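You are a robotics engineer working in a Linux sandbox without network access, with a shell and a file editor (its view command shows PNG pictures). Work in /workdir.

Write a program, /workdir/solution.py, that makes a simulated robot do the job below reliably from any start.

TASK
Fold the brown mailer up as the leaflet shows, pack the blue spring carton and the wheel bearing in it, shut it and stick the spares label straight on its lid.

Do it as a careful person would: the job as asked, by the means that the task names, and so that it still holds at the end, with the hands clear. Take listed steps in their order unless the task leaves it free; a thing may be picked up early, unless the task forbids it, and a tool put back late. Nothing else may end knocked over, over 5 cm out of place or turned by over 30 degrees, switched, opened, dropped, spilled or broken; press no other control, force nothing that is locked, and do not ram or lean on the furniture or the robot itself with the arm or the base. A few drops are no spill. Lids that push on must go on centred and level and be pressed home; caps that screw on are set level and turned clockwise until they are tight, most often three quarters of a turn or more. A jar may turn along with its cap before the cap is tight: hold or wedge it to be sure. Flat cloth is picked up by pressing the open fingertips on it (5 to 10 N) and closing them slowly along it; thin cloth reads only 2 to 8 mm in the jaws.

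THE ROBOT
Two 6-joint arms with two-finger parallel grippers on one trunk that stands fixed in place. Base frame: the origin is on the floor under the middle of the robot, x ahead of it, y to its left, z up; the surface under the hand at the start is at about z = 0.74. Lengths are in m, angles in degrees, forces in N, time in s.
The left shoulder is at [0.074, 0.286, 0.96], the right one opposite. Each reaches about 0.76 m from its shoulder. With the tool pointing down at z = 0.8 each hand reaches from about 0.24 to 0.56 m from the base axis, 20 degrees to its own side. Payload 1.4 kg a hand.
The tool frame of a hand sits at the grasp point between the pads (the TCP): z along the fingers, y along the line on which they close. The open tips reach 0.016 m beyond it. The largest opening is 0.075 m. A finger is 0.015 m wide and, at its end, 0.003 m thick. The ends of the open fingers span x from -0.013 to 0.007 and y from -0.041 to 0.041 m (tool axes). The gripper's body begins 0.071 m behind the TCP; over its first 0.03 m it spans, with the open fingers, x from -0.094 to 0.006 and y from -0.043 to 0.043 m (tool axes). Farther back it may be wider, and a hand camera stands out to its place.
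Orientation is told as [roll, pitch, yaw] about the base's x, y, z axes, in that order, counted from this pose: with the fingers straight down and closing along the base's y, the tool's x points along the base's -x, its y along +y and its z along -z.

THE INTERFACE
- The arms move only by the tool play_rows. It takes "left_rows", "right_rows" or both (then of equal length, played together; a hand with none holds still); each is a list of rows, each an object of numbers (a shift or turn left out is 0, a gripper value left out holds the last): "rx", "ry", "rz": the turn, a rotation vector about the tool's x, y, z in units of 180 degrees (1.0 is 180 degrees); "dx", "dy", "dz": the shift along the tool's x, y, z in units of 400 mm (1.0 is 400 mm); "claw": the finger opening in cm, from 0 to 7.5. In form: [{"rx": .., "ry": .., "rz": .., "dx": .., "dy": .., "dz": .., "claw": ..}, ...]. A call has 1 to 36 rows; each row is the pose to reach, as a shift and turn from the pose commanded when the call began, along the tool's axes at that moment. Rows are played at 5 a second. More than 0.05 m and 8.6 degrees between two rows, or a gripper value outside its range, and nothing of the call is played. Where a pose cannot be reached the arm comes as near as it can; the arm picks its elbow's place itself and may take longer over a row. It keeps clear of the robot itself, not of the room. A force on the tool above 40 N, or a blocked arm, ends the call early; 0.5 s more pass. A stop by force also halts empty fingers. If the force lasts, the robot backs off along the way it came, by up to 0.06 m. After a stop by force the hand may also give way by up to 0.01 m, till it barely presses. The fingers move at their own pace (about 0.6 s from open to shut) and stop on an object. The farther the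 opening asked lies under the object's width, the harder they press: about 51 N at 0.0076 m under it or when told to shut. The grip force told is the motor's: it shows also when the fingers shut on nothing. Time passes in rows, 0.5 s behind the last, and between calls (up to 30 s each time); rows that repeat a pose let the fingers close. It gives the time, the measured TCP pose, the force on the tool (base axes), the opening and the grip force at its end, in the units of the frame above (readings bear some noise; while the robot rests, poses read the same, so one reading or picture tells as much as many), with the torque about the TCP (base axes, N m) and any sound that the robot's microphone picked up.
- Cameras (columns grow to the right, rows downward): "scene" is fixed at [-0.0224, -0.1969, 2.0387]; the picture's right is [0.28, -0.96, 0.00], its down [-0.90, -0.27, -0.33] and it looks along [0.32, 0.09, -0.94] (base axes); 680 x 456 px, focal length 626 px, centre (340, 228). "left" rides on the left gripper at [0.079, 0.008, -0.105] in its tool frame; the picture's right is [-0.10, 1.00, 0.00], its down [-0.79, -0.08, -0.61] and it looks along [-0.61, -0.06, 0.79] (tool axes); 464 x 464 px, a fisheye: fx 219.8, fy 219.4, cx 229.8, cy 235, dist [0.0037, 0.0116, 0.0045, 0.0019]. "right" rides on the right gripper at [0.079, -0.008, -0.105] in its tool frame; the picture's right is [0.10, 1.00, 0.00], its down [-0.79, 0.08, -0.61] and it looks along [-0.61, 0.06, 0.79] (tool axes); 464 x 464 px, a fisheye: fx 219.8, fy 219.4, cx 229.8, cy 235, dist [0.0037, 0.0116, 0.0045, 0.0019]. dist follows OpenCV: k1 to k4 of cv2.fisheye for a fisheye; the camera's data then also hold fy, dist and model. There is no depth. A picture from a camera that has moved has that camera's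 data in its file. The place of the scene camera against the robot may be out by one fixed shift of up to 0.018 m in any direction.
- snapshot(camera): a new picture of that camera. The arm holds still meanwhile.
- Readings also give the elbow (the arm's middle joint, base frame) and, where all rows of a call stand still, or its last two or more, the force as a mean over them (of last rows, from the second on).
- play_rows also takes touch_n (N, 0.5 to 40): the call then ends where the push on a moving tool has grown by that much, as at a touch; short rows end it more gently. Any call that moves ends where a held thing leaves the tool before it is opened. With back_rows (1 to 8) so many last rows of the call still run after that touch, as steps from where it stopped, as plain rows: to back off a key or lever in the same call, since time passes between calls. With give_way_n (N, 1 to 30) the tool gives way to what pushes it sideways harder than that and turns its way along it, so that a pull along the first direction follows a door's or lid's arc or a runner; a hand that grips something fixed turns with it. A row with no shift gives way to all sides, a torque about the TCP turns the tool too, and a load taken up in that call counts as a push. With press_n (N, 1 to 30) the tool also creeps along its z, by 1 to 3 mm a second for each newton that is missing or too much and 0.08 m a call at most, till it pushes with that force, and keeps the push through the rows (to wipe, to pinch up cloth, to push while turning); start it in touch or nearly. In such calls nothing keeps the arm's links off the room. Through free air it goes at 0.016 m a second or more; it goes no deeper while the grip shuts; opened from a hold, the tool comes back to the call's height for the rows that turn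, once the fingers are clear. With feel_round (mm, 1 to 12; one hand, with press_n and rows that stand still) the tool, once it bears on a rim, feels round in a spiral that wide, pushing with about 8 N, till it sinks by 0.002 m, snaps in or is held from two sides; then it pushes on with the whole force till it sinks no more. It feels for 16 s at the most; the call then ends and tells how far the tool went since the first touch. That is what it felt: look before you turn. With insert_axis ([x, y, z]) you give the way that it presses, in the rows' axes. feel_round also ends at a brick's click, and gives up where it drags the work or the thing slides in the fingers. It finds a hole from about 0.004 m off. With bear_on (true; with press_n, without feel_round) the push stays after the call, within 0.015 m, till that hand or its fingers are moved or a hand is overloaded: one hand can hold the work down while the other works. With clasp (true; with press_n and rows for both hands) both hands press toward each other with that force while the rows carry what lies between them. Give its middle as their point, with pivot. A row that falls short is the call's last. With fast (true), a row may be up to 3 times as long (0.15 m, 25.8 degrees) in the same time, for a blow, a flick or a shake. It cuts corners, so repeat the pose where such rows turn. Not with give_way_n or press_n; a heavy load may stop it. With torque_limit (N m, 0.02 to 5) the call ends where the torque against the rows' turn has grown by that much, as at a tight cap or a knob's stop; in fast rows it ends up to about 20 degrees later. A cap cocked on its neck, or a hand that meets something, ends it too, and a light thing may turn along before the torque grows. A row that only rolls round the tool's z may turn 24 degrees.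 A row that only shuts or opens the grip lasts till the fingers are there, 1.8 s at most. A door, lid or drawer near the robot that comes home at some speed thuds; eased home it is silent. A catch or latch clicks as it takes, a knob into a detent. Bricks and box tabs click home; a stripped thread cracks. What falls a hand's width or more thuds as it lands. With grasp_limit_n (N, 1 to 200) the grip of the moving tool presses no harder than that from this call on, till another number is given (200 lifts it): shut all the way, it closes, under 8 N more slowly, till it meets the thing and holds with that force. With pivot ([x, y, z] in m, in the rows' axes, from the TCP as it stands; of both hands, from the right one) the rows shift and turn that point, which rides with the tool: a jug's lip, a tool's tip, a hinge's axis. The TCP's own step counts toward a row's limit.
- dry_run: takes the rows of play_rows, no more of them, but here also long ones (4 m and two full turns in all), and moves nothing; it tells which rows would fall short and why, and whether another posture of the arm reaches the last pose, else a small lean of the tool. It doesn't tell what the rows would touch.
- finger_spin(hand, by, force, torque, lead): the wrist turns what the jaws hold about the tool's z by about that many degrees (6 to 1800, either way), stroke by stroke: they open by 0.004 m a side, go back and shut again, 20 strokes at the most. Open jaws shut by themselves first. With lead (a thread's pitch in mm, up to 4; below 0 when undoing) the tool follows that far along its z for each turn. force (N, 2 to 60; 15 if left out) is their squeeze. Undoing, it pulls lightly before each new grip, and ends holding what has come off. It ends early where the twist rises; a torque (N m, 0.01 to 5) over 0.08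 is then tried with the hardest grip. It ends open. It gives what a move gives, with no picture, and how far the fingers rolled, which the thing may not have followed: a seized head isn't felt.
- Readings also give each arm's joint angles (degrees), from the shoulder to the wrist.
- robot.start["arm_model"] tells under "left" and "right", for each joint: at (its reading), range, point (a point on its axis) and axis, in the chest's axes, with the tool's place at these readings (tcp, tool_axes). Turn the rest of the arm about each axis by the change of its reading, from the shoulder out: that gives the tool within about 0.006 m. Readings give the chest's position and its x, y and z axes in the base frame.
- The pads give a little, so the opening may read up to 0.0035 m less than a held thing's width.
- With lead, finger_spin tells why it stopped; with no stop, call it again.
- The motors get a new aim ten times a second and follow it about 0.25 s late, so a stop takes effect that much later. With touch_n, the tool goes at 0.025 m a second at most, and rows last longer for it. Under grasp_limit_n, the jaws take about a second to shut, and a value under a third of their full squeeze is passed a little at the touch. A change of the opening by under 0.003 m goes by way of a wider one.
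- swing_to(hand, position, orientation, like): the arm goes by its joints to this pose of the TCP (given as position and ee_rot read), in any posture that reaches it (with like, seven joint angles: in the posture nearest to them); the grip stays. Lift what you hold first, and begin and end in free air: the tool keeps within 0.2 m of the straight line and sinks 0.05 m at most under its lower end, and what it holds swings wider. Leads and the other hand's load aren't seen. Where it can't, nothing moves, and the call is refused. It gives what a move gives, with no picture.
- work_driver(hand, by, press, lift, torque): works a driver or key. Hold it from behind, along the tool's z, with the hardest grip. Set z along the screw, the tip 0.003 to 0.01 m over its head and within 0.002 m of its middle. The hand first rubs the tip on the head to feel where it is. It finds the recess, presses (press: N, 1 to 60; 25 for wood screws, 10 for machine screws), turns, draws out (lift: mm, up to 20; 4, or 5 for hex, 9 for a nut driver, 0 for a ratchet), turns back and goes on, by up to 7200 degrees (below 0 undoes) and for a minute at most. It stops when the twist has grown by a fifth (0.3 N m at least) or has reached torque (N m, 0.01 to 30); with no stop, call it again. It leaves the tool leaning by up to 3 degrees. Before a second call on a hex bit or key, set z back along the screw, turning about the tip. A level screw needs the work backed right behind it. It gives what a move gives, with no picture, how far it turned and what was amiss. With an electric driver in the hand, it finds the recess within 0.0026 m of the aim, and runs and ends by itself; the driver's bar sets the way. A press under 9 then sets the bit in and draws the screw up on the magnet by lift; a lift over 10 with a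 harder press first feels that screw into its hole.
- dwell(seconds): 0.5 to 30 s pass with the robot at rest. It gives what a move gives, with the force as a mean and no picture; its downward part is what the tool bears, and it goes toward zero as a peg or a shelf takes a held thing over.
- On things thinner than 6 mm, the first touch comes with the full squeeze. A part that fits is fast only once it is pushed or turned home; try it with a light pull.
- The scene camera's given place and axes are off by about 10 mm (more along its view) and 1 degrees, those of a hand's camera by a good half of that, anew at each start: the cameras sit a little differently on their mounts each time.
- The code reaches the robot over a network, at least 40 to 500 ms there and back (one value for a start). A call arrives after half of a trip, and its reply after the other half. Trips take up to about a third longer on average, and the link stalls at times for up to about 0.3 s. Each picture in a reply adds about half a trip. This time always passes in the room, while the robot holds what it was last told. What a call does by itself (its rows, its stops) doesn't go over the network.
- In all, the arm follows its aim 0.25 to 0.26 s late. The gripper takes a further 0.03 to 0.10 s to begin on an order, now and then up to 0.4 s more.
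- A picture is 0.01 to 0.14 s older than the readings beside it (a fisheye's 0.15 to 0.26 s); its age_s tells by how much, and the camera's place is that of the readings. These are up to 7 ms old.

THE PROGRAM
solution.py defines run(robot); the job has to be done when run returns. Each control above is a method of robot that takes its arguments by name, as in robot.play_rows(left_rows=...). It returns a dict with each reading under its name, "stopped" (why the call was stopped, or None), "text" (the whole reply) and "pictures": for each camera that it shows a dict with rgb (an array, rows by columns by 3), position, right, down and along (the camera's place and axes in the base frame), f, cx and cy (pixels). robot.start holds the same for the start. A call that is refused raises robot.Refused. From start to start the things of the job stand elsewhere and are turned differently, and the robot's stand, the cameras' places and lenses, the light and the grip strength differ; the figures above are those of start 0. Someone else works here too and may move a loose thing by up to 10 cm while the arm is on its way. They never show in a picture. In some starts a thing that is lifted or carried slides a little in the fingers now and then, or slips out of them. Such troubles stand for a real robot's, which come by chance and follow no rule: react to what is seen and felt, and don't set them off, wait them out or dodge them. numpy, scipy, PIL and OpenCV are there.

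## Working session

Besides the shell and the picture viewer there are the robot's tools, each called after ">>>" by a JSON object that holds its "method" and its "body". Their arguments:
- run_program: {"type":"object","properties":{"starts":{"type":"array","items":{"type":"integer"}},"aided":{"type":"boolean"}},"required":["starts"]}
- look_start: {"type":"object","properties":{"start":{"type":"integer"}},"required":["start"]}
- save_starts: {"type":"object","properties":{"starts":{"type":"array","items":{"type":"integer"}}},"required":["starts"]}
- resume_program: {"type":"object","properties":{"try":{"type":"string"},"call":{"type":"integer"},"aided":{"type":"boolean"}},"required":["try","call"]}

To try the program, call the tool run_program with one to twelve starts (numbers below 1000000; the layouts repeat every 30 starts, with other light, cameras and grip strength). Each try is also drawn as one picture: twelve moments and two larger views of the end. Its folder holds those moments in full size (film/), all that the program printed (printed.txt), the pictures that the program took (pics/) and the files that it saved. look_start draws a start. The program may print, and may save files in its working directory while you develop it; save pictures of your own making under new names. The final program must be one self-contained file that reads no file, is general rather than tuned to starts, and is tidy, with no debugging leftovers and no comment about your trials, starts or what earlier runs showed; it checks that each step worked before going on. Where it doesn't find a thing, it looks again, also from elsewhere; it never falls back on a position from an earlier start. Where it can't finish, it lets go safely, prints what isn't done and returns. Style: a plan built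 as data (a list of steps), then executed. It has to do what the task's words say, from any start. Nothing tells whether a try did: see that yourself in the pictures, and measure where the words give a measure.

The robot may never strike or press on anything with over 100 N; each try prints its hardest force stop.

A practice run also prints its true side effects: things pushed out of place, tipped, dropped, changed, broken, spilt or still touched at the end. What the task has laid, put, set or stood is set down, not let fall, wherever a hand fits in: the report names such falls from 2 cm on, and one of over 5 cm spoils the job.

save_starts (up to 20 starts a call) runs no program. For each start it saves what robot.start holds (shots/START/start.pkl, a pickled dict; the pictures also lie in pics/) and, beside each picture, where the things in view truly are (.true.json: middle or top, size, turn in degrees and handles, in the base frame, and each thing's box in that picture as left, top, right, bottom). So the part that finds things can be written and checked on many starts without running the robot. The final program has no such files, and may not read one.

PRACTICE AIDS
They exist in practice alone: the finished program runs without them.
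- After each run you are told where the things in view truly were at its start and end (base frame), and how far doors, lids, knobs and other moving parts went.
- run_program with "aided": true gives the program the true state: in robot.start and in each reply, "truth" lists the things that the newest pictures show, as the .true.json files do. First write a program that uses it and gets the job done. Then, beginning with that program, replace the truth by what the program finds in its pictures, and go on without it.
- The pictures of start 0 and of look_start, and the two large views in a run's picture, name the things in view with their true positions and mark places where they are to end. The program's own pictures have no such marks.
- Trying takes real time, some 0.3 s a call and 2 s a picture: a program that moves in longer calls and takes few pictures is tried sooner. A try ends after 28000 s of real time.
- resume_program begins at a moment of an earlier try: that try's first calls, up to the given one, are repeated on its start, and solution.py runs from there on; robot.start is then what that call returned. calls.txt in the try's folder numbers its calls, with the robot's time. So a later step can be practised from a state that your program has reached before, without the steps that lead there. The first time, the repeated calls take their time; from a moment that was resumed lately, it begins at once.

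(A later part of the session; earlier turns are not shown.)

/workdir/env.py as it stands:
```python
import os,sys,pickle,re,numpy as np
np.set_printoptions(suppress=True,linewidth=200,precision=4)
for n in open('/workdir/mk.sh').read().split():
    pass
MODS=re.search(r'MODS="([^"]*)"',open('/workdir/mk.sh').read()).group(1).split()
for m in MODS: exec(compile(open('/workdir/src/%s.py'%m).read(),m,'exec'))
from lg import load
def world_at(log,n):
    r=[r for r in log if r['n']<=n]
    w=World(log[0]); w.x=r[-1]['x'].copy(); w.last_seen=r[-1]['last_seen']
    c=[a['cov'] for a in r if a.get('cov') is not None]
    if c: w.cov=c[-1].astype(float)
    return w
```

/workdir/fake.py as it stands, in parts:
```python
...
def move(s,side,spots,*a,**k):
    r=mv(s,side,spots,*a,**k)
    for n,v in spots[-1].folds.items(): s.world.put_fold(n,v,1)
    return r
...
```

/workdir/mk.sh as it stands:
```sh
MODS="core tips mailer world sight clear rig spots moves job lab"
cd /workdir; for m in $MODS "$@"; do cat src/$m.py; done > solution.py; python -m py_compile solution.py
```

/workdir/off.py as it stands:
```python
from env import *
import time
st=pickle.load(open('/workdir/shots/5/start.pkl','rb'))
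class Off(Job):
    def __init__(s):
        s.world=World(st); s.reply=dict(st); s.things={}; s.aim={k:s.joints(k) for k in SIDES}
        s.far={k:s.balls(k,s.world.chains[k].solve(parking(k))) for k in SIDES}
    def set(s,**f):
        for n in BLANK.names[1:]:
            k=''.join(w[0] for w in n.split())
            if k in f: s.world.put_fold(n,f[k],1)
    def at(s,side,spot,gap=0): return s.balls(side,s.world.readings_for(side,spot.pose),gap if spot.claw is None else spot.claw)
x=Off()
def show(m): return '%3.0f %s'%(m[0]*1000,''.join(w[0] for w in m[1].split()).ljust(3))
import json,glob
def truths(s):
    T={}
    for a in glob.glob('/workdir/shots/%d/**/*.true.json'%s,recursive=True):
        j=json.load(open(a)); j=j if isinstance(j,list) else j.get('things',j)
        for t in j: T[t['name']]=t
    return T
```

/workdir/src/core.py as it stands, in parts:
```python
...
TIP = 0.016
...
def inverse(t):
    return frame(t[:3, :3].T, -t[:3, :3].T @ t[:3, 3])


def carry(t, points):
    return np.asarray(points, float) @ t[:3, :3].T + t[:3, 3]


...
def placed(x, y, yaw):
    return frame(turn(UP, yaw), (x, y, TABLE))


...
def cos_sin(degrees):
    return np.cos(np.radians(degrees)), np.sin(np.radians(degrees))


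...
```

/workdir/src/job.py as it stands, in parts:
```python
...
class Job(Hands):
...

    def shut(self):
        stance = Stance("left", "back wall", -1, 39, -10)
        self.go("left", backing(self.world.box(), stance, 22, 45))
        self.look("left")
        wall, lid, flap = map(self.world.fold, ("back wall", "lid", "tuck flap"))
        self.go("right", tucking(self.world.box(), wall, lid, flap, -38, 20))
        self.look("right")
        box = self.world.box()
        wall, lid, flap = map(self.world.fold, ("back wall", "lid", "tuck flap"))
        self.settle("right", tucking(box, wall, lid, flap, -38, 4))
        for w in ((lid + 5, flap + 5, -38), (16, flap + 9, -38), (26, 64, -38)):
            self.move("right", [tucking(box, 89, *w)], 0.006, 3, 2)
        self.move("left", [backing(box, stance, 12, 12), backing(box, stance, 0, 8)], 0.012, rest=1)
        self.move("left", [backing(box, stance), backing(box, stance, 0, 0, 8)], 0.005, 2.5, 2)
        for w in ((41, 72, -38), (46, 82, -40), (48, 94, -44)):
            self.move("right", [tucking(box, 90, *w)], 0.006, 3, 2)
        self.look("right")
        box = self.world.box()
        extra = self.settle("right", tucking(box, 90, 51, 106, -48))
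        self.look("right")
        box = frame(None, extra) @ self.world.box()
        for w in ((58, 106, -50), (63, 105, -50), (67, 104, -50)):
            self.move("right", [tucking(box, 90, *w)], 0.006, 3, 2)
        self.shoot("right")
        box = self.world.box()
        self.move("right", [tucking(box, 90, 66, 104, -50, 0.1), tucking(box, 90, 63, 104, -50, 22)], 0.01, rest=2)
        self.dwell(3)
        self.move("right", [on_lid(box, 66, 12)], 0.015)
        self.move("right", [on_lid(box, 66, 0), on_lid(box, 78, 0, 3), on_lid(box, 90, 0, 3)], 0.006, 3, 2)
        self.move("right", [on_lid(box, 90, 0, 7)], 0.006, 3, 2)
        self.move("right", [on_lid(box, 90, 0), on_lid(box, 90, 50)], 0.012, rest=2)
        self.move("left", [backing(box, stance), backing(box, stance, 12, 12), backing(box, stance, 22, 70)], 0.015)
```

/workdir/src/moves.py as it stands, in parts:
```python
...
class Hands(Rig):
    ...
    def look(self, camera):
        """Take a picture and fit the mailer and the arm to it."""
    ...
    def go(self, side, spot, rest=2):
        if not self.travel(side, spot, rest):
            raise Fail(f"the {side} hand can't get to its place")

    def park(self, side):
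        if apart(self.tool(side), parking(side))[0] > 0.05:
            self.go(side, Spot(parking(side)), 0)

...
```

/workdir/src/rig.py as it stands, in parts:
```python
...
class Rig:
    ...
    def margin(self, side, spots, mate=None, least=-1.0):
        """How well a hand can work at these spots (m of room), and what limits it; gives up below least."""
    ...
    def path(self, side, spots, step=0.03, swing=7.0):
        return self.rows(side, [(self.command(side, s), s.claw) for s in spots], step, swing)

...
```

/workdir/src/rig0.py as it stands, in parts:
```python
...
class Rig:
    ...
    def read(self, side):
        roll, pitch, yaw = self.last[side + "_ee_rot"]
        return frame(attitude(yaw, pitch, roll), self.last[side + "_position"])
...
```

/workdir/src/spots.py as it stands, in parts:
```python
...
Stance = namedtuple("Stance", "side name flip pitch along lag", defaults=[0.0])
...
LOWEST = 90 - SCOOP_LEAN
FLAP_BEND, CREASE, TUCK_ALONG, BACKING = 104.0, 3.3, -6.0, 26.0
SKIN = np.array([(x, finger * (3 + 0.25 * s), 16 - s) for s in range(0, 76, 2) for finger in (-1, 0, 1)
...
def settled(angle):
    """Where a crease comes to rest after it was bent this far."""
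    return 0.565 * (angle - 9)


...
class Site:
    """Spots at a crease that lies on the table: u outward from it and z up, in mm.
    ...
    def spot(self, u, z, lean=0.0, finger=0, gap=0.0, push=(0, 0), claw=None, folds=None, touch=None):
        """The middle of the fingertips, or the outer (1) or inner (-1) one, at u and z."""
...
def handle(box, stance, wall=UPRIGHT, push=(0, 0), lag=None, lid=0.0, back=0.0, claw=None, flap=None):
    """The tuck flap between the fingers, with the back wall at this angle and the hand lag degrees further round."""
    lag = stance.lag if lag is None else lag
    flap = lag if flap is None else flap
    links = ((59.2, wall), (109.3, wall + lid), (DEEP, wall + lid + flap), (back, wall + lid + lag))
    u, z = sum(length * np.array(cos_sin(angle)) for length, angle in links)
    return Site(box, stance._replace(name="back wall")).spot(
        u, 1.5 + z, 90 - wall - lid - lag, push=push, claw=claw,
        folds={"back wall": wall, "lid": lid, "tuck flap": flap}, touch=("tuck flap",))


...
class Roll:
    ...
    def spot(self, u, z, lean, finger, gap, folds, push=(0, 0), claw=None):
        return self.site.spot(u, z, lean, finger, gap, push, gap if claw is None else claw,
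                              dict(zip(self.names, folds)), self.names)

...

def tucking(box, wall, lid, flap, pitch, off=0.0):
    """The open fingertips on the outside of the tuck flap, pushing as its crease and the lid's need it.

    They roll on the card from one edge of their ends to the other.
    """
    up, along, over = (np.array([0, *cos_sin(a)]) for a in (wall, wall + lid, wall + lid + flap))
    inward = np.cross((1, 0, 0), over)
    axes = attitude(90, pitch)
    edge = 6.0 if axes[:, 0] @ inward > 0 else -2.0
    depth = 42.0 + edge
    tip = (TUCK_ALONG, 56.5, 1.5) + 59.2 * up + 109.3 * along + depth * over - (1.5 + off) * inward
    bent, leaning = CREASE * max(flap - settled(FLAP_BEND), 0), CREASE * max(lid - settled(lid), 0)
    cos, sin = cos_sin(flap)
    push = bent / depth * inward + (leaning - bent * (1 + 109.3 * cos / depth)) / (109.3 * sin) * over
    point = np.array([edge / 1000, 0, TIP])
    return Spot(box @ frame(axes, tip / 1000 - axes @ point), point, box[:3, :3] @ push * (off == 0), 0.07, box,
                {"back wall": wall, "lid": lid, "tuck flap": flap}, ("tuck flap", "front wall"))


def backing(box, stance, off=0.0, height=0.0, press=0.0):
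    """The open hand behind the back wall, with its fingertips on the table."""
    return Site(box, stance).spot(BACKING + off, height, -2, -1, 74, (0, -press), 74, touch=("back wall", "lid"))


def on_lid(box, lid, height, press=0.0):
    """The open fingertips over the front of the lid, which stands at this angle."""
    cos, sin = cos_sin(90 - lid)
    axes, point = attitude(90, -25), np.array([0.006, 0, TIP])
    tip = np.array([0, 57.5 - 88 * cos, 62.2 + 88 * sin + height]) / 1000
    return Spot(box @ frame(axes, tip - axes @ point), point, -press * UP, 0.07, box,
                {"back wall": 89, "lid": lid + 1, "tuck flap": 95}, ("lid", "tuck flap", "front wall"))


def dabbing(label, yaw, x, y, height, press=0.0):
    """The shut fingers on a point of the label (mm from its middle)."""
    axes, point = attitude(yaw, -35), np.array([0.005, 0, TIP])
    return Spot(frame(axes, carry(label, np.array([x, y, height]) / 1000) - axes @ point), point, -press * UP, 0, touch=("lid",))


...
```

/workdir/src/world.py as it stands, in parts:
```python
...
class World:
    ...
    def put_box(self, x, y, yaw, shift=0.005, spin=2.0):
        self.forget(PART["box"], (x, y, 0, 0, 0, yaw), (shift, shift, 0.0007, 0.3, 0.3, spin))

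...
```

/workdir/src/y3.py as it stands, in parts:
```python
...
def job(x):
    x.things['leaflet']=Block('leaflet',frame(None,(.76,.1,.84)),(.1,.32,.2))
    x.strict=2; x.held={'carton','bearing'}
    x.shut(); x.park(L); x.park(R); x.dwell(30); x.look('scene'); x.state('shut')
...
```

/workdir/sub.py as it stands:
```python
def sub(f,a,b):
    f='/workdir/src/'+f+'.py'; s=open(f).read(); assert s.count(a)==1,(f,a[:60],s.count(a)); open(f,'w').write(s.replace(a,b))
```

```bash
cd /workdir; python - <<'E'
import re
s=open('src/spots.py').read()
a=s.index('def tucking('); b=s.index('def backing(')
s=s[:a]+'''def straddling(box, stance, wall, lid, flap, axis, gap=None, off=0.0):
    """The front fingertip on the outside of the tuck flap, pushing as its crease and the lid's need it.

    With no gap given, the back fingertip lies on the lid. axis is the fingers' angle from the lid's side of the table.
    """
    up, along, over, closing = (np.array(cos_sin(a)) for a in (wall, wall + lid, wall + lid + flap, axis - 90))
    outward, top = np.array([over[1], -over[0]]), np.array([along[1], -along[0]])
    corner = (0, 1.5) + 59.2 * up + 109.3 * along
    tip = corner + TUCK_DEPTH * over + (1.5 + off + 3 * max(-closing @ outward, 0) * (axis > wall + lid + flap - 90)) * outward
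    gap = ((corner - tip) @ top + 1.5) / (closing @ top) if gap is None else gap
    bent, leaning = 3.1 * max(flap - settled(FLAP_BEND), 0), 150 * min(lid / 9, 1) + 0.4 * lid
    cos, sin = cos_sin(flap)
    push = -bent / TUCK_DEPTH * outward + (leaning - bent * (1 + 109.3 * cos / TUCK_DEPTH)) / (109.3 * sin) * over
    return Site(box, stance).spot(*tip, 90 - axis, -1, gap, push * (off == 0), gap,
                                  {"back wall": wall, "lid": lid, "tuck flap": flap}, ("tuck flap", "lid"))


def on_lid(box, stance, lid, axis, gap, height=0.0, press=0.0):
    """The back fingertip on the front of the lid, whose flap is in the mailer."""
    cos, sin = cos_sin(lid)
    u, z = (-80 * sin + (1.5 + height) * cos, 60.7 + 80 * cos + (1.5 + height) * sin)
    return Site(box, stance).spot(u, z, 90 - axis, 1, gap, (-press * cos, -press * sin), gap,
                                  {"back wall": 90, "lid": lid, "tuck flap": np.interp(lid, (70, 90), (97, 88))},
                                  ("tuck flap", "lid"))


'''+s[b:]
a=s.index('def on_lid(box, lid, height'); b=s.index('def dabbing(')
s=s[:a]+s[b:]
s=s.replace('FLAP_BEND, CREASE, TUCK_ALONG, BACKING = 104.0, 3.3, -6.0, 26.0','FLAP_BEND, TUCK_DEPTH, BACKING = 104.0, 32.0, 26.0')
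open('src/spots.py','w').write(s)
E
cat > v/t7.py <<'E'
import sys; sys.path.insert(0,'/workdir')
from off import *
x.set(fw=86,bw=88,l=1,tf=51,lfe=90,lbe=90,low=90,lwt=81,liw=98,llw=87,rfe=90,rbe=90,row=90,rwt=81,riw=98,rlw=93)
box=placed(.425,.033,-89); x.world.put_box(.425,.033,-89)
bs=Stance('left','back wall',-1,39,-10); mate=x.at('left',backing(box,bs))
for flip in (1,-1):
  for pitch in (-40,-25,-10,10,25,40):
   for along in (0,):
    st=Stance('right','back wall',flip,pitch,along)
    sp=[straddling(box,st,88,0,51,95,60,15),straddling(box,st,88,15,69,97,60),straddling(box,st,90,30,74,100,60),straddling(box,st,90,50,78,105),straddling(box,st,90,54,95,112),straddling(box,st,90,56,107,120),straddling(box,st,90,70,104,125),on_lid(box,st,72,95,60),on_lid(box,st,90,90,66,0,6)]
    print(flip,pitch,*[show(x.margin('right',[s],mate if i>1 else None)) for i,s in enumerate(sp)])
print([round(s.claw*1000) for s in sp],[ (box[:3,:3].T@s.force).round(1)[1:] for s in sp])
E
python v/t7.py
```

```text
1 -40 -71 j4  -70 j4  -68 j6  -81 j6  -92 j6  -105 j6  -115 j6  -69 j6  -63 j6 
1 -25 -50 j4  -48 j4  -47 j6  -59 j6  -67 j6  -74 j6  -81 j6  -51 j6  -47 j6 
1 -10 -31 j4  -29 j4  -31 j6  -41 j6  -44 j6  -48 j6  -51 j6  -37 j6  -34 j6 
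1 10 -10 j4  -10 j6  -15 j6  -22 j6  -22 j6  -21 j6  -21 j6  -22 j6  -22 j6 
1 25   2 j6   -3 j6   -7 j6  -12 j6  -11 j6   -8 j6   -7 j6  -15 j6  -17 j6 
1 40   3 j6   -2 j6   -5 j6   -8 j6   -6 j6   -2 j6    0 j6  -13 j6  -17 j6 
-1 -40  10 fs   41 l    41 oa   41 rlw  37 rlw  39 rlw  19 fw   40 fw   33 fw 
-1 -25  -7 fs   27 fs   40 oa   48 l    41 l    38 l    19 fw   40 fw   40 fw 
-1 -10  -7 fs   -7 fs   20 oa   29 oa   30 oa   34 oa   19 fw   20 oa   23 oa 
-1 10 -26 j4  -23 j4  -18 oa  -44 oa  -39 oa  -27 oa  -10 oa  -44 oa  -40 oa 
-1 25 -43 j4  -40 j4  -37 oa  -52 oa  -56 oa  -54 oa  -39 oa  -48 oa  -37 oa 
-1 40 -62 j4  -60 j4  -57 j4  -51 j4  -45 j4  -41 j4  -36 j4  -50 j4  -49 j4 
[60, 60, 60, 40, 40, 36, 40, 60, 66] [array([0., 0.]), array([-0.7, -1.4]), array([ 0.1, -2. ]), array([ 1.1, -2.1]), array([ 3. , -2.7]), array([ 4.5, -3.1]), array([ 4.7, -1.9]), array([0., 0.]), array([-0., -6.])]
```

```bash
cd /workdir; python - <<'E'
s=open('src/spots.py').read()
a=s.index('def straddling('); b=s.index('def on_lid(')
s=s[:a]+'''def straddling(box, stance, wall, lid, flap, gap=TUCK_GAP, axis=None, off=0.0):
    """The front fingertip on the outside of the tuck flap, pushing as its crease and the lid's need it.

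    Unless the fingers' angle is given (as axis, 90 being upright), the back fingertip lies on the lid.
    """
    up, along, over = (np.array(cos_sin(a)) for a in (wall, wall + lid, wall + lid + flap))
    outward, top = np.array([over[1], -over[0]]), np.array([along[1], -along[0]])
    corner = (0, 1.5) + 59.2 * up + 109.3 * along
    tip = corner + TUCK_DEPTH * over + (1.5 + off) * outward
    if axis is None:
        axis = wall + lid - 90 + np.degrees(np.arcsin(((corner - tip) @ top + 1.5) / gap))
    tip += 3 * max(np.dot(cos_sin(axis + 90), -outward), 0) * outward
    bent, leaning = 3.1 * max(flap - settled(FLAP_BEND), 0), 150 * min(lid / 9, 1) + 0.4 * lid
    cos, sin = cos_sin(flap)
    push = -bent / TUCK_DEPTH * outward + (leaning - bent * (1 + 109.3 * cos / TUCK_DEPTH)) / (109.3 * sin) * over
    return Site(box, stance).spot(*tip, 90 - axis, -1, gap, push * (off == 0), gap,
                                  {"back wall": wall, "lid": lid, "tuck flap": flap}, ("tuck flap", "lid"))


'''+s[b:]
s=s.replace('FLAP_BEND, TUCK_DEPTH, BACKING = 104.0, 32.0, 26.0','FLAP_BEND, TUCK_DEPTH, TUCK_GAP, BACKING = 104.0, 32.0, 44.0, 26.0')
open('src/spots.py','w').write(s)
s=open('src/job.py').read()
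a=s.index('    def shut(self):')
s=s[:a]+'''    def shut(self):
        prop, hand = Stance("left", "back wall", -1, 39, -10), Stance("right", "back wall", -1, -38, 0)

        def follow(*states):
            for state in states:
                self.move("right", [straddling(box, hand, *state)], 0.006, 3, 2)

        self.go("left", backing(self.world.box(), prop, 22, 45))
        self.look("left")
        wall, lid, flap = map(self.world.fold, ("back wall", "lid", "tuck flap"))
        self.go("right", straddling(self.world.box(), hand, wall, lid, flap, 56, 100, 18))
        self.look("right")
        box = self.world.box()
        wall, lid, flap = map(self.world.fold, ("back wall", "lid", "tuck flap"))
        follow((wall, lid, flap, 56, 100, 3), (88, 8, flap + 12, 56, 100), (89, 16, flap + 18, 56, 100), (89, 30, flap + 22, 56, 100))
        self.look("right")
        box = self.world.box()
        self.move("left", [backing(box, prop, 12, 12), backing(box, prop, 0, 8)], 0.012, rest=1)
        self.move("left", [backing(box, prop), backing(box, prop, 0, 0, 8)], 0.005, 2.5, 2)
        follow((90, 42, 76, 56, 100))
        self.look("right")
        box = self.world.box()
        follow((90, 50, 80), (90, 52, 94), (90, 54, 107))
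        self.look("right")
        box = self.world.box()
        follow((90, 60, 107), (90, 66, 106), (90, 71, 104))
        self.look("right")
        self.move("right", [on_lid(box, hand, 72, 100, TUCK_GAP, 0, 2), on_lid(box, hand, 73, 90, 60, 0, 2)], 0.006, 3, 2)
        self.move("right", [on_lid(box, hand, a, 90, 60, 0, 3) for a in (80, 86, 90)], 0.006, 3, 2)
        self.move("right", [on_lid(box, hand, 90, 90, 60, 0, 7)], 0.006, 3, 2)
        self.move("right", [on_lid(box, hand, 90, 90, 60), on_lid(box, hand, 90, 95, 60, 50)], 0.012, rest=2)
        self.move("left", [backing(box, prop), backing(box, prop, 12, 12), backing(box, prop, 22, 70)], 0.015)
'''
open('src/job.py','w').write(s)
E
cat > v/t7.py <<'E'
import sys; sys.path.insert(0,'/workdir')
from off import *
box=placed(.425,.033,-89); st=Stance('right','back wall',-1,-38,0)
for a in ((90,42,76,56,100),(90,50,80),(90,52,94),(90,54,107),(90,71,104)):
    s=straddling(box,st,*a); T=inverse(box)@s.pose
    print(a,[ (carry(T,(.004,k*s.claw/2,TIP))*1000).round() for k in (-1,1)],T[:3,1].round(2))
s=on_lid(box,st,72,100,44); T=inverse(box)@s.pose; print([ (carry(T,(.004,k*s.claw/2,TIP))*1000).round() for k in (-1,1)])
E
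python v/t7.py; sh mk.sh y3; python fake.py 5
```

```text
(90, 42, 76, 56, 100) [array([ -0.,  10., 138.]), array([ -0., -46., 128.])] [ 0.   -0.98 -0.17]
(90, 50, 80) [array([ -0.,  -9., 118.]), array([ -0., -53., 112.])] [ 0.   -0.99 -0.14]
(90, 52, 94) [array([ -0.,  -6., 111.]), array([ -0., -49., 102.])] [-0.   -0.98 -0.2 ]
(90, 54, 107) [array([ -0.,  -1., 104.]), array([ -0., -44.,  95.])] [-0.   -0.98 -0.2 ]
(90, 71, 104) [array([ -0., -13.,  86.]), array([ -0., -51.,  65.])] [ 0.   -0.87 -0.49]
[array([ -0., -19.,  87.]), array([ -0., -62.,  79.])]
292 TIGHT r -6 other arm follow
297 TIGHT l -0 left lid wing shut
 sim s ~ 60 calls 313
```

```bash
cd /workdir; python - <<'E'
from sub import sub
sub('job','''        self.go("left", backing(self.world.box(), prop, 22, 45))
        self.look("left")
        wall, lid''','''        self.park("left")
        wall, lid''')
sub('job','''        self.look("right")
        box = self.world.box()
        self.move("left", [backing(box, prop, 12, 12)''','''        self.look("right")
        self.go("left", backing(self.world.box(), prop, 22, 45))
        self.look("left")
        box = self.world.box()
        self.move("left", [backing(box, prop, 12, 12)''')
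E
sh mk.sh y3; python fake.py 5
```

```text
298 TIGHT l -0 left lid wing shut
 sim s ~ 64 calls 314
```

>>> {"method": "resume_program", "body": {"try": "035_start5", "call": 290, "aided": true}}

```text
start 5: the program ran to its end; ended at 871 s after 32 calls; force stops 0; side effects: none; picture: runs/038_start5/film.png
truly, at the start (base frame, m): brown mailer middle [0.385, 0.005, 0.741], turned 9.0 degrees; blue spring carton middle [0.534, 0.252, 0.749], turned 119.0 degrees; brown mailer inside top [0.384, 0.008, 0.743], turned 9.0 degrees; wheel bearing middle [0.501, 0.423, 0.748], turned -44.0 degrees; spares label middle [0.414, -0.232, 0.815], turned -107.0 degrees; brown mailer left front ear middle [0.285, -0.097, 0.741], turned to -0.0 degrees (shut 90.0, open 0.0); brown mailer left outer wall middle [0.263, -0.015, 0.741], turned to -0.0 degrees (shut 90.0, open 0.0); brown mailer left wall top middle [0.231, -0.02, 0.741], turned to -0.0 degrees (shut 90.0, open 0.0); brown mailer left inner wall middle [0.199, -0.025, 0.741], turned to -0.0 degrees (shut 90.0, open 0.0); brown mailer front wall middle [0.398, -0.08, 0.741], turned to 0.0 degrees (shut 90.0, open 0.0); brown mailer left back ear middle [0.258, 0.07, 0.741], turned to 0.0 degrees (shut 90.0, open 0.0); label feeder middle [0.45, -0.243, 0.777], turned -107.0 degrees; brown mailer back wall middle [0.371, 0.09, 0.741], turned to -0.0 degrees (shut 90.0, open 0.0); brown mailer tuck flap middle [0.345, 0.253, 0.741], turned to -0.0 degrees (shut 90.0, open 0.0); brown mailer right front ear middle [0.511, -0.061, 0.741], turned to -0.0 degrees (shut 90.0, open 0.0); brown mailer left lid wing middle [0.255, 0.157, 0.741], turned to 0.0 degrees (shut 90.0, open 0.0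)
truly, at the end (base frame, m): spares label middle [0.414, -0.232, 0.815], turned -107.0 degrees; label feeder middle [0.45, -0.243, 0.777], turned -107.0 degrees; brown mailer left wall top middle [0.42, 0.121, 0.801], turned to 80.8 degrees (shut 90.0, open 0.0); brown mailer left outer wall middle [0.42, 0.124, 0.771], turned to 89.6 degrees (shut 90.0, open 0.0); brown mailer left inner wall middle [0.42, 0.117, 0.773], turned to 98.4 degrees (shut 90.0, open 0.0); brown mailer left lid wing middle [0.421, 0.113, 0.777], turned to 89.0 degrees (shut 90.0, open 0.0)
truly, parts that move: brown mailer left front ear turns from 90 (shut) to 0 (open) degrees: -0 at the start, -0 to 89.5 on the way, 89.5 at the end; brown mailer left outer wall turns from 90 (shut) to 0 (open) degrees: -0 at the start, -0 to 89.6 on the way, 89.6 at the end; brown mailer left wall top turns from 90 (shut) to 0 (open) degrees: -0 at the start, -0 to 80.8 on the way, 80.8 at the end; brown mailer left inner wall turns from 90 (shut) to 0 (open) degrees: -0 at the start, -0 to 98.5 on the way, 98.4 at the end; brown mailer front wall turns from 90 (shut) to 0 (open) degrees: 0 at the start, 0 to 86.1 on the way, 85.3 at the end; brown mailer left back ear turns from 90 (shut) to 0 (open) degrees: 0 at the start, 0 to 0 on the way, 0 at the end; brown mailer back wall turns from 90 (shut) to 0 (open) degrees: -0 at the start, -0 to 91.3 on the way, 91.3 at the end; brown mailer tuck flap turns from 90 (shut) to 0 (open) degrees: -0 at the start, -0 to 107.8 on the way, 88.3 at the end
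```

```bash
cd /workdir; cat runs/038_start5/notes.txt
```

```text
293 look r 61 116 [0 0 0]
294 follow R[0 75 194]g56/0F[-2 4 1] fw=86 bw=86 l=2 tf=52 lfe=90 lbe=90 low=90 lwt=81 liw=98 llw=87 rfe=90 rbe=90 row=90 rwt=81 riw=98 rlw=93 box 425 33 -89
295 follow R[-4 45 186]g55/0F[-2 5 2] l=12 tf=63
296 follow R[-5 25 175]g55/0F[-3 4 3] bw=91 l=14 tf=73
297 follow R[-4 -3 152]g56/0F[-2 2 3] l=31 tf=76
298 look r 99 111 [1 2 -1]
300 look l 38 79 [0 0 -1]
301 shut L[8 120 10]g73/0F[0 3 0]
302 shut L[7 120 6]g73/0F[-2 -1 10]
303 follow R[-2 -19 128]g56/1F[-1 1 3] l=46 tf=74
304 look r 84 114 [0 0 0]
305 follow R[-1 -34 111]g44/1F[0 -1 2] l=52 tf=77
306 follow R[0 -35 99]g44/2F[0 -2 3] l=60 tf=80
307 follow R[1 -29 95]g44/2F[2 -6 3] tf=93
308 look r 75 105 [-2 -1 0]
309 follow R[-1 -29 92]g44/2F[0 -3 6] l=62 tf=100
310 follow R[-3 -30 90]g44/1F[0 -3 4] tf=105
311 follow R[-3 -31 78]g44/1F[-2 -3 2] l=69 tf=108
312 look r 35 106 [0 1 -1]
313 shut R[-6 -44 91]g60/1F[0 -1 3] l=66 tf=100 box 426 32 -87
314 shut R[-5 -52 62]g60/0F[-1 1 3] l=90 tf=89 llw=89
315 shut R[-3 -55 59]g60/0F[0 1 7]
316 shut R[1 -57 103]g60/0F[-1 2 -1]
317 shut L[15 140 65]g74/0F[2 7 -2]
320 dwell
321 look s 117 142
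321 shut
322 look s 117 142
```

View /workdir/runs/038_start5/film.png

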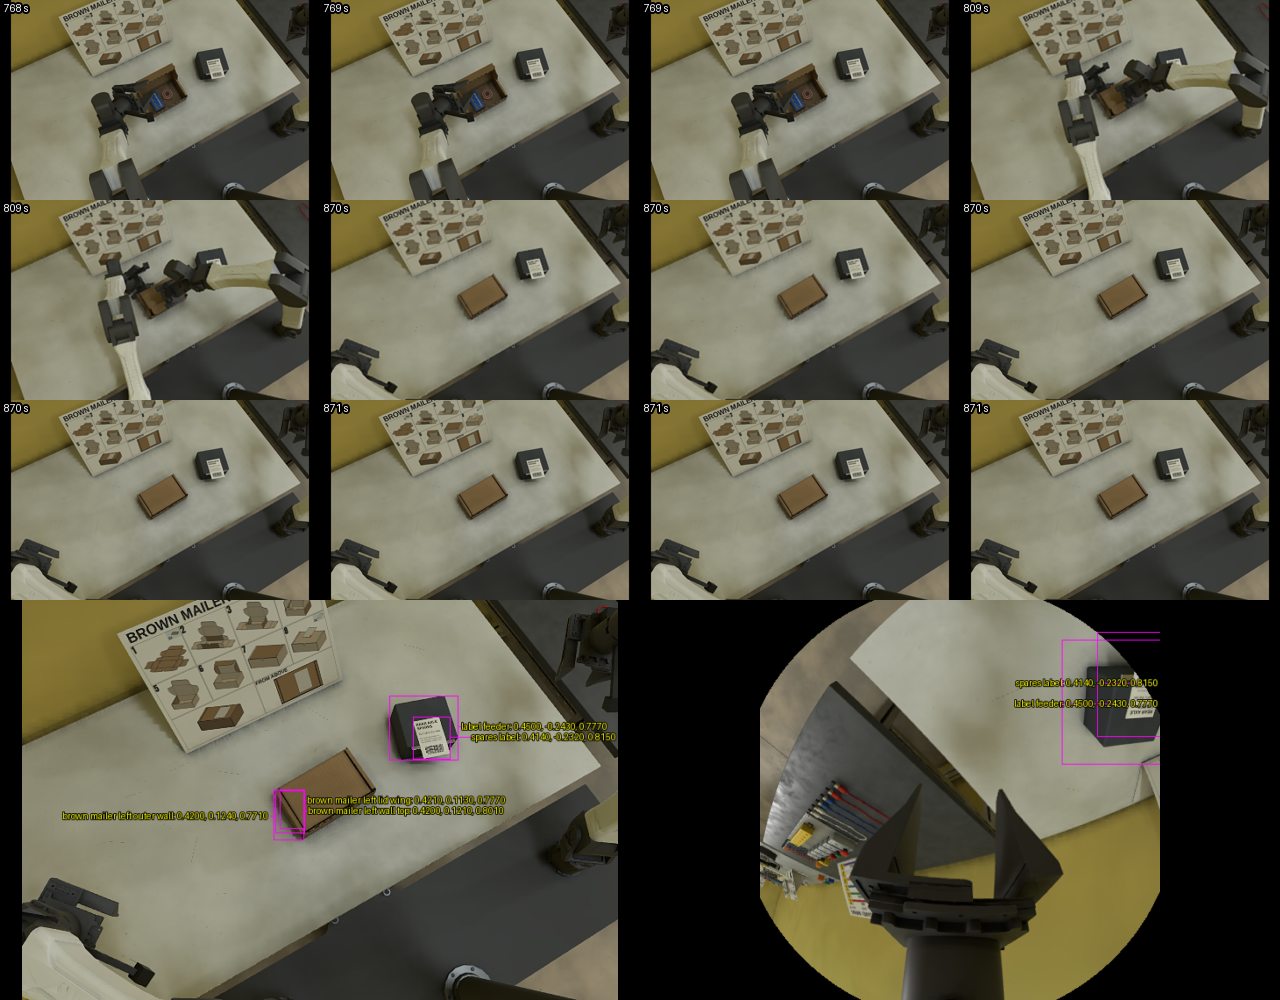

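```bash
cd /workdir; cat src/x17.py; cat runs/024_start125/notes.txt | tail -32; python - <<'E'
from off import *
T=truths(5)
for k in ('spares label','label feeder','brown mailer'): print(T[k])
print([k for k in T])
E
```

```text
def lt(x,tag):
    t=x.truth.get('spares label')
    if t: x.note(tag,{k:v for k,v in t.items() if k not in('name','box','size')})
def label_test(x,lean,pitch):
    x.strict=0; x.park(L)
    t=[t for t in x.first['truth'] if t['name']=='spares label'][0]; P=frame(turn(UP,t['yaw']),t['centre'])
    x.go(R,Spot(frame(attitude(20,-20),(.38,-.12,.86)))); x.look(R); x.go(R,Spot(frame(attitude(-20,-25,30),(.42,-.13,.88)))); x.look(R)
    c,s=cs(lean)
    def way(f): T=Tab(P,Stance(R,'label',f,pitch,0)); return [T.spot(u,z,lean,claw=30) for u,z in ((25,25*c),(0,0))]
    f=x.choose((-1,1),lambda f,l:x.margin(R,way(f),None,l),least=-1); T=Tab(P,Stance(R,'label',f,pitch,0))
    x.go(R,way(f)[0]); x.look(R)
    x.travel(L,Spot(frame(attitude(-85,-50),(.42,[-.04,.02,.08][V-3],.84)),claw=.074))
    def pics(tag): x.shoot(R); x.shoot(L); lt(x,tag)
    x.move(R,[T.spot(5,3,lean),T.spot(-11,0,lean)],.006,rest=2,tag='in'); pics('in')
    x.move(R,[T.spot(-11,0,lean,claw=0)],rest=5,grasp_limit_n=200,tag='shut'); pics('shut')
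    x.move(R,[T.spot(0,12,lean),T.spot(15,30,lean)],.006,rest=2,tag='pull'); pics('pull')
    x.move(R,[T.spot(30,70,lean)],.01,rest=2,tag='pull2'); pics('pull2')
    G=frame(turn(UP,-65+1.3*pitch),(.44,.0,.7435)); T2=Tab(G,T.stance)
    x.go(L,Spot(frame(attitude(-75,-45),(.44,.10,.79)),claw=.074))
    x.go(R,T2.spot(-11,90,lean)); pics('over'); x.shoot('scene')
    for z in (50,25,8):
        x.move(R,[T2.spot(-11,z,min(lean,52))],.006,rest=2,tag='z%d'%z); pics('z%d'%z)
    def stick(v,z,f=0):
        A=attitude(-75,-38); return Spot(frame(A,carry(G,(0,v/1000,z/1000))-A@TOE),TOE,(0,0,-f),0)
    x.go(L,stick(20,50)); x.move(L,[stick(20,10)],.012); x.move(L,[stick(20,0),stick(20,0,6)],.004,rest=3,tag='press'); pics('press')
    x.move(R,[T2.spot(-11,12,52,claw=16)],rest=4,tag='open'); pics('open')
    x.move(R,[T2.spot(5,12,52),T2.spot(30,20,52)],.005,rest=2,tag='away'); pics('away')
    x.move(R,[T2.spot(50,70,52),T2.spot(50,130,40)],.02); x.travel(R,Spot(parking(R)))
    x.move(L,[stick(20,12),stick(-5,12),stick(-5,0),stick(-5,0,5),stick(-40,0,5),stick(-40,0),stick(-40,30)],.005,tag='wipe'); pics('wiped'); x.park(L)
side_job=job
def job(x):
    if V<3: x.feed=V<2; return side_job(x)
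    label_test(x,*[(60,0),(35,15),(48,35)][V-3])
3 look r 168 192 [-3 -11 -6]
5 look r 132 135 [-1 3 -1]
5 chose label_test 1 13 feeder
7 look r 107 247 [2 -4 0]
9 in R[-39 -225 77]g30/0F[-2 -1 1] box 385 5 9
11 in {'centre': [0.414, -0.232, 0.815], 'yaw': -107.0, 'tilt': 0, 'foot_top_z': [0.814, 0.816]}
12 shut R[-32 -226 89]g0/48F[-2 1 6]
14 shut {'centre': [0.423, -0.231, 0.827], 'yaw': -106.0, 'tilt': 0, 'foot_top_z': [0.815, 0.84]}
15 pull R[-58 -216 107]g0/48F[1 0 -1]
17 pull {'centre': [0.395, -0.227, 0.836], 'yaw': -106.0, 'tilt': 25, 'foot_top_z': [0.815, 0.857]}
18 pull2 R[-73 -208 144]g0/48F[0 -1 -1]
20 pull2 {'centre': [0.364, -0.219, 0.856], 'yaw': -106.0, 'tilt': 60, 'foot_top_z': [0.817, 0.895]}
24 over {'centre': [0.434, -0.014, 0.804], 'yaw': -44.0, 'tilt': 61, 'foot_top_z': [0.765, 0.843]}
26 z50 R[28 -33 57]g0/48F[0 0 1]
28 z50 {'centre': [0.443, -0.005, 0.773], 'yaw': -44.0, 'tilt': 41, 'foot_top_z': [0.743, 0.803]}
29 z25 R[27 -33 31]g0/47F[-1 -1 2]
31 z25 {'centre': [0.446, -0.002, 0.76], 'yaw': -44.0, 'tilt': 16, 'foot_top_z': [0.743, 0.777]}
32 z8 R[24 -35 22]g0/48F[-2 -1 5] box 391 9 9
34 z8 {'centre': [0.451, 0.002, 0.755], 'yaw': -44.0, 'tilt': 0, 'foot_top_z': [0.743, 0.768]}
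35 TIGHT l -12 other arm label_test
36 label_t L[65 -7 17]g0/38F[0 0 0]
36 TIGHT l -13 other arm label_test
37 press L[64 -5 7]g0/38F[-1 1 8]
39 press {'centre': [0.451, 0.002, 0.755], 'yaw': -44.0, 'tilt': 0, 'foot_top_z': [0.743, 0.768]}
40 open R[22 -36 19]g16/0F[0 0 1]
42 open {'centre': [0.448, -0.001, 0.749], 'yaw': -44.0, 'tilt': 0, 'foot_top_z': [0.743, 0.756]}
43 away R[-14 -62 23]g16/0F[1 1 -3]
45 away {'centre': [0.447, -0.002, 0.744], 'yaw': -44.0, 'tilt': 0, 'foot_top_z': [0.743, 0.746]}
46 label_t R[-32 -73 132]g16/0F[-1 -2 0]
49 wipe L[30 -23 28]g0/38F[0 0 0] box 379 -7 7
51 wiped {'centre': [0.435, -0.02, 0.744], 'yaw': -46.0, 'tilt': 0, 'foot_top_z': [0.743, 0.745]}
53 look s 150 289
{'name': 'spares label', 'centre': [0.414, -0.232, 0.815], 'size': [0.06, 0.09, 0.0], 'yaw': -107.0, 'tilt': 0, 'foot_top_z': [0.814, 0.816], 'box': [-13, 244, 10, 270]}
{'name': 'label feeder', 'centre': [0.45, -0.243, 0.777], 'size': [0.12, 0.118, 0.075], 'yaw': -107.0, 'tilt': 0, 'foot_top_z': [0.74, 0.815], 'box': [-14, 236, 35, 284]}
{'name': 'brown mailer', 'centre': [0.385, 0.005, 0.741], 'size': [0.186, 0.113, 0.003], 'yaw': 9.0, 'tilt': 0, 'foot_top_z': [0.74, 0.743], 'box': [21, 190, 84, 262]}
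['brown mailer', 'blue spring carton', 'brown mailer inside', 'wheel bearing', 'spares label', 'brown mailer left front ear', 'brown mailer left outer wall', 'brown mailer left wall top', 'brown mailer left inner wall', 'brown mailer front wall', 'brown mailer left back ear', 'label feeder', 'brown mailer back wall', 'brown mailer tuck flap', 'brown mailer right front ear', 'brown mailer left lid wing']
```

```bash
cd /workdir; python - <<'E'
import cv2,glob
fs=sorted(glob.glob('runs/038_start5/film/*'))
print(fs)
E
python - <<'E'
import cv2,numpy as np
a=cv2.imread('/workdir/shots/7/pics/000_right.png'); b=cv2.imread('/workdir/shots/5/pics/000_scene.png')
b=cv2.resize(b[0:170,110:390],None,fx=3.4,fy=3.4,interpolation=cv2.INTER_CUBIC)
cv2.imwrite('/workdir/v/a.png',b)
E
```

```text
['runs/038_start5/film/00_768s.png', 'runs/038_start5/film/01_769s.png', 'runs/038_start5/film/02_769s.png', 'runs/038_start5/film/03_809s.png', 'runs/038_start5/film/04_809s.png', 'runs/038_start5/film/05_870s.png', 'runs/038_start5/film/06_870s.png', 'runs/038_start5/film/07_870s.png', 'runs/038_start5/film/08_870s.png', 'runs/038_start5/film/09_871s.png', 'runs/038_start5/film/10_871s.png', 'runs/038_start5/film/11_871s.png']
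```

View /workdir/v/a.png

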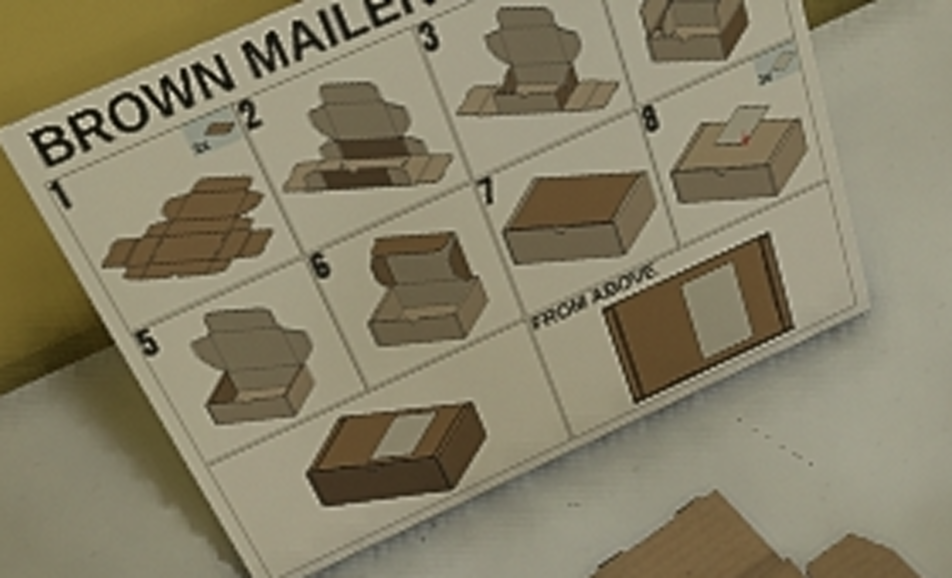

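```bash
cd /workdir; for v in 95 155; do grep -E "^[0-9]+ (in|shut|pull2|over|z25|z8|press|open|away) " runs/024_start$v/notes.txt | cut -c1-120; done; python mont.py 024_start155 left 0 99 6 230 2>&1 | tail -1; cat mont.py
```

```text
9 in R[-38 -225 78]g30/0F[-2 0 2] box 385 5 9
11 in {'centre': [0.414, -0.232, 0.815], 'yaw': -107.0, 'tilt': 0, 'foot_top_z': [0.814, 0.816]}
12 shut R[-37 -225 87]g0/48F[-3 2 4]
14 shut {'centre': [0.416, -0.233, 0.823], 'yaw': -108.0, 'tilt': 1, 'foot_top_z': [0.815, 0.831]}
18 pull2 R[-75 -208 143]g0/48F[1 0 -2]
20 pull2 {'centre': [0.37, -0.221, 0.857], 'yaw': -108.0, 'tilt': 38, 'foot_top_z': [0.829, 0.884]}
24 over {'centre': [0.439, -0.013, 0.811], 'yaw': -67.0, 'tilt': 38, 'foot_top_z': [0.783, 0.838]}
29 z25 R[20 -25 30]g0/47F[-1 -1 1]
31 z25 {'centre': [0.442, -0.011, 0.759], 'yaw': -66.0, 'tilt': 18, 'foot_top_z': [0.743, 0.776]}
32 z8 R[19 -25 17]g0/48F[-1 -1 3] box 388 7 9
34 z8 {'centre': [0.446, -0.008, 0.753], 'yaw': -66.0, 'tilt': 2, 'foot_top_z': [0.743, 0.764]}
37 press L[69 -11 7]g0/34F[0 0 7]
39 press {'centre': [0.446, -0.008, 0.753], 'yaw': -66.0, 'tilt': 1, 'foot_top_z': [0.743, 0.763]}
40 open R[20 -24 19]g16/0F[0 -1 0]
42 open {'centre': [0.444, -0.009, 0.751], 'yaw': -66.0, 'tilt': 0, 'foot_top_z': [0.743, 0.758]}
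43 away R[-23 -37 20]g16/0F[1 1 -2]
45 away {'centre': [0.443, -0.01, 0.744], 'yaw': -66.0, 'tilt': 0, 'foot_top_z': [0.743, 0.745]}
9 in R[-42 -224 77]g30/0F[-2 0 1] box 385 5 9
11 in {'centre': [0.414, -0.232, 0.816], 'yaw': -107.0, 'tilt': 0, 'foot_top_z': [0.815, 0.817]}
12 shut R[-39 -225 85]g0/49F[-2 0 3]
14 shut {'centre': [0.423, -0.234, 0.826], 'yaw': -106.0, 'tilt': 1, 'foot_top_z': [0.815, 0.836]}
18 pull2 R[-74 -208 144]g0/49F[2 1 -1]
20 pull2 {'centre': [0.375, -0.223, 0.861], 'yaw': -106.0, 'tilt': 48, 'foot_top_z': [0.828, 0.894]}
24 over {'centre': [0.446, -0.015, 0.803], 'yaw': -19.0, 'tilt': 49, 'foot_top_z': [0.77, 0.837]}
29 z25 R[37 -45 30]g0/49F[-1 0 2]
31 z25 {'centre': [0.448, -0.004, 0.759], 'yaw': -19.0, 'tilt': 19, 'foot_top_z': [0.743, 0.776]}
32 z8 R[35 -48 23]g0/49F[-2 -1 7] box 390 12 9
34 z8 {'centre': [0.452, 0.002, 0.757], 'yaw': -19.0, 'tilt': 7, 'foot_top_z': [0.744, 0.77]}
37 press L[58 -3 7]g0/39F[0 0 7]
39 press {'centre': [0.452, 0.002, 0.756], 'yaw': -19.0, 'tilt': 12, 'foot_top_z': [0.743, 0.77]}
40 open R[37 -45 29]g16/0F[-1 0 3]
42 open {'centre': [0.452, 0.001, 0.756], 'yaw': -19.0, 'tilt': 16, 'foot_top_z': [0.743, 0.769]}
43 away R[35 -49 30]g16/0F[0 2 2]
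45 away {'centre': [0.452, 0.001, 0.755], 'yaw': -19.0, 'tilt': 18, 'foot_top_z': [0.743, 0.767]}
import sys,glob,cv2,numpy as np
# mont.py run cam first last cols size [x0 y0 x1 y1]
run,cam,a,b,cols,size=sys.argv[1:7]; crop=list(map(int,sys.argv[7:11]))
fs=[f for f in sorted(glob.glob(f'/workdir/runs/{run}/pics/*_{cam}.png')) if int(a)<=int(f.split('/')[-1].split('_')[0])<=int(b)]
ims=[]
for f in fs:
    im=cv2.imread(f)
    if crop: im=im[crop[1]:crop[3],crop[0]:crop[2]]
    k=int(size)/im.shape[1]; im=cv2.resize(im,None,fx=k,fy=k,interpolation=cv2.INTER_AREA if k<1 else cv2.INTER_CUBIC); cv2.putText(im,f.split('/')[-1][:-4],(3,14),0,.45,(0,0,255),1); ims.append(im)
cols=int(cols); ims+=[ims[0]*0]*(-len(ims)%cols)
cv2.imwrite('/workdir/v/a.png',np.vstack([np.hstack(ims[i:i+cols]) for i in range(0,len(ims),cols)]))
```

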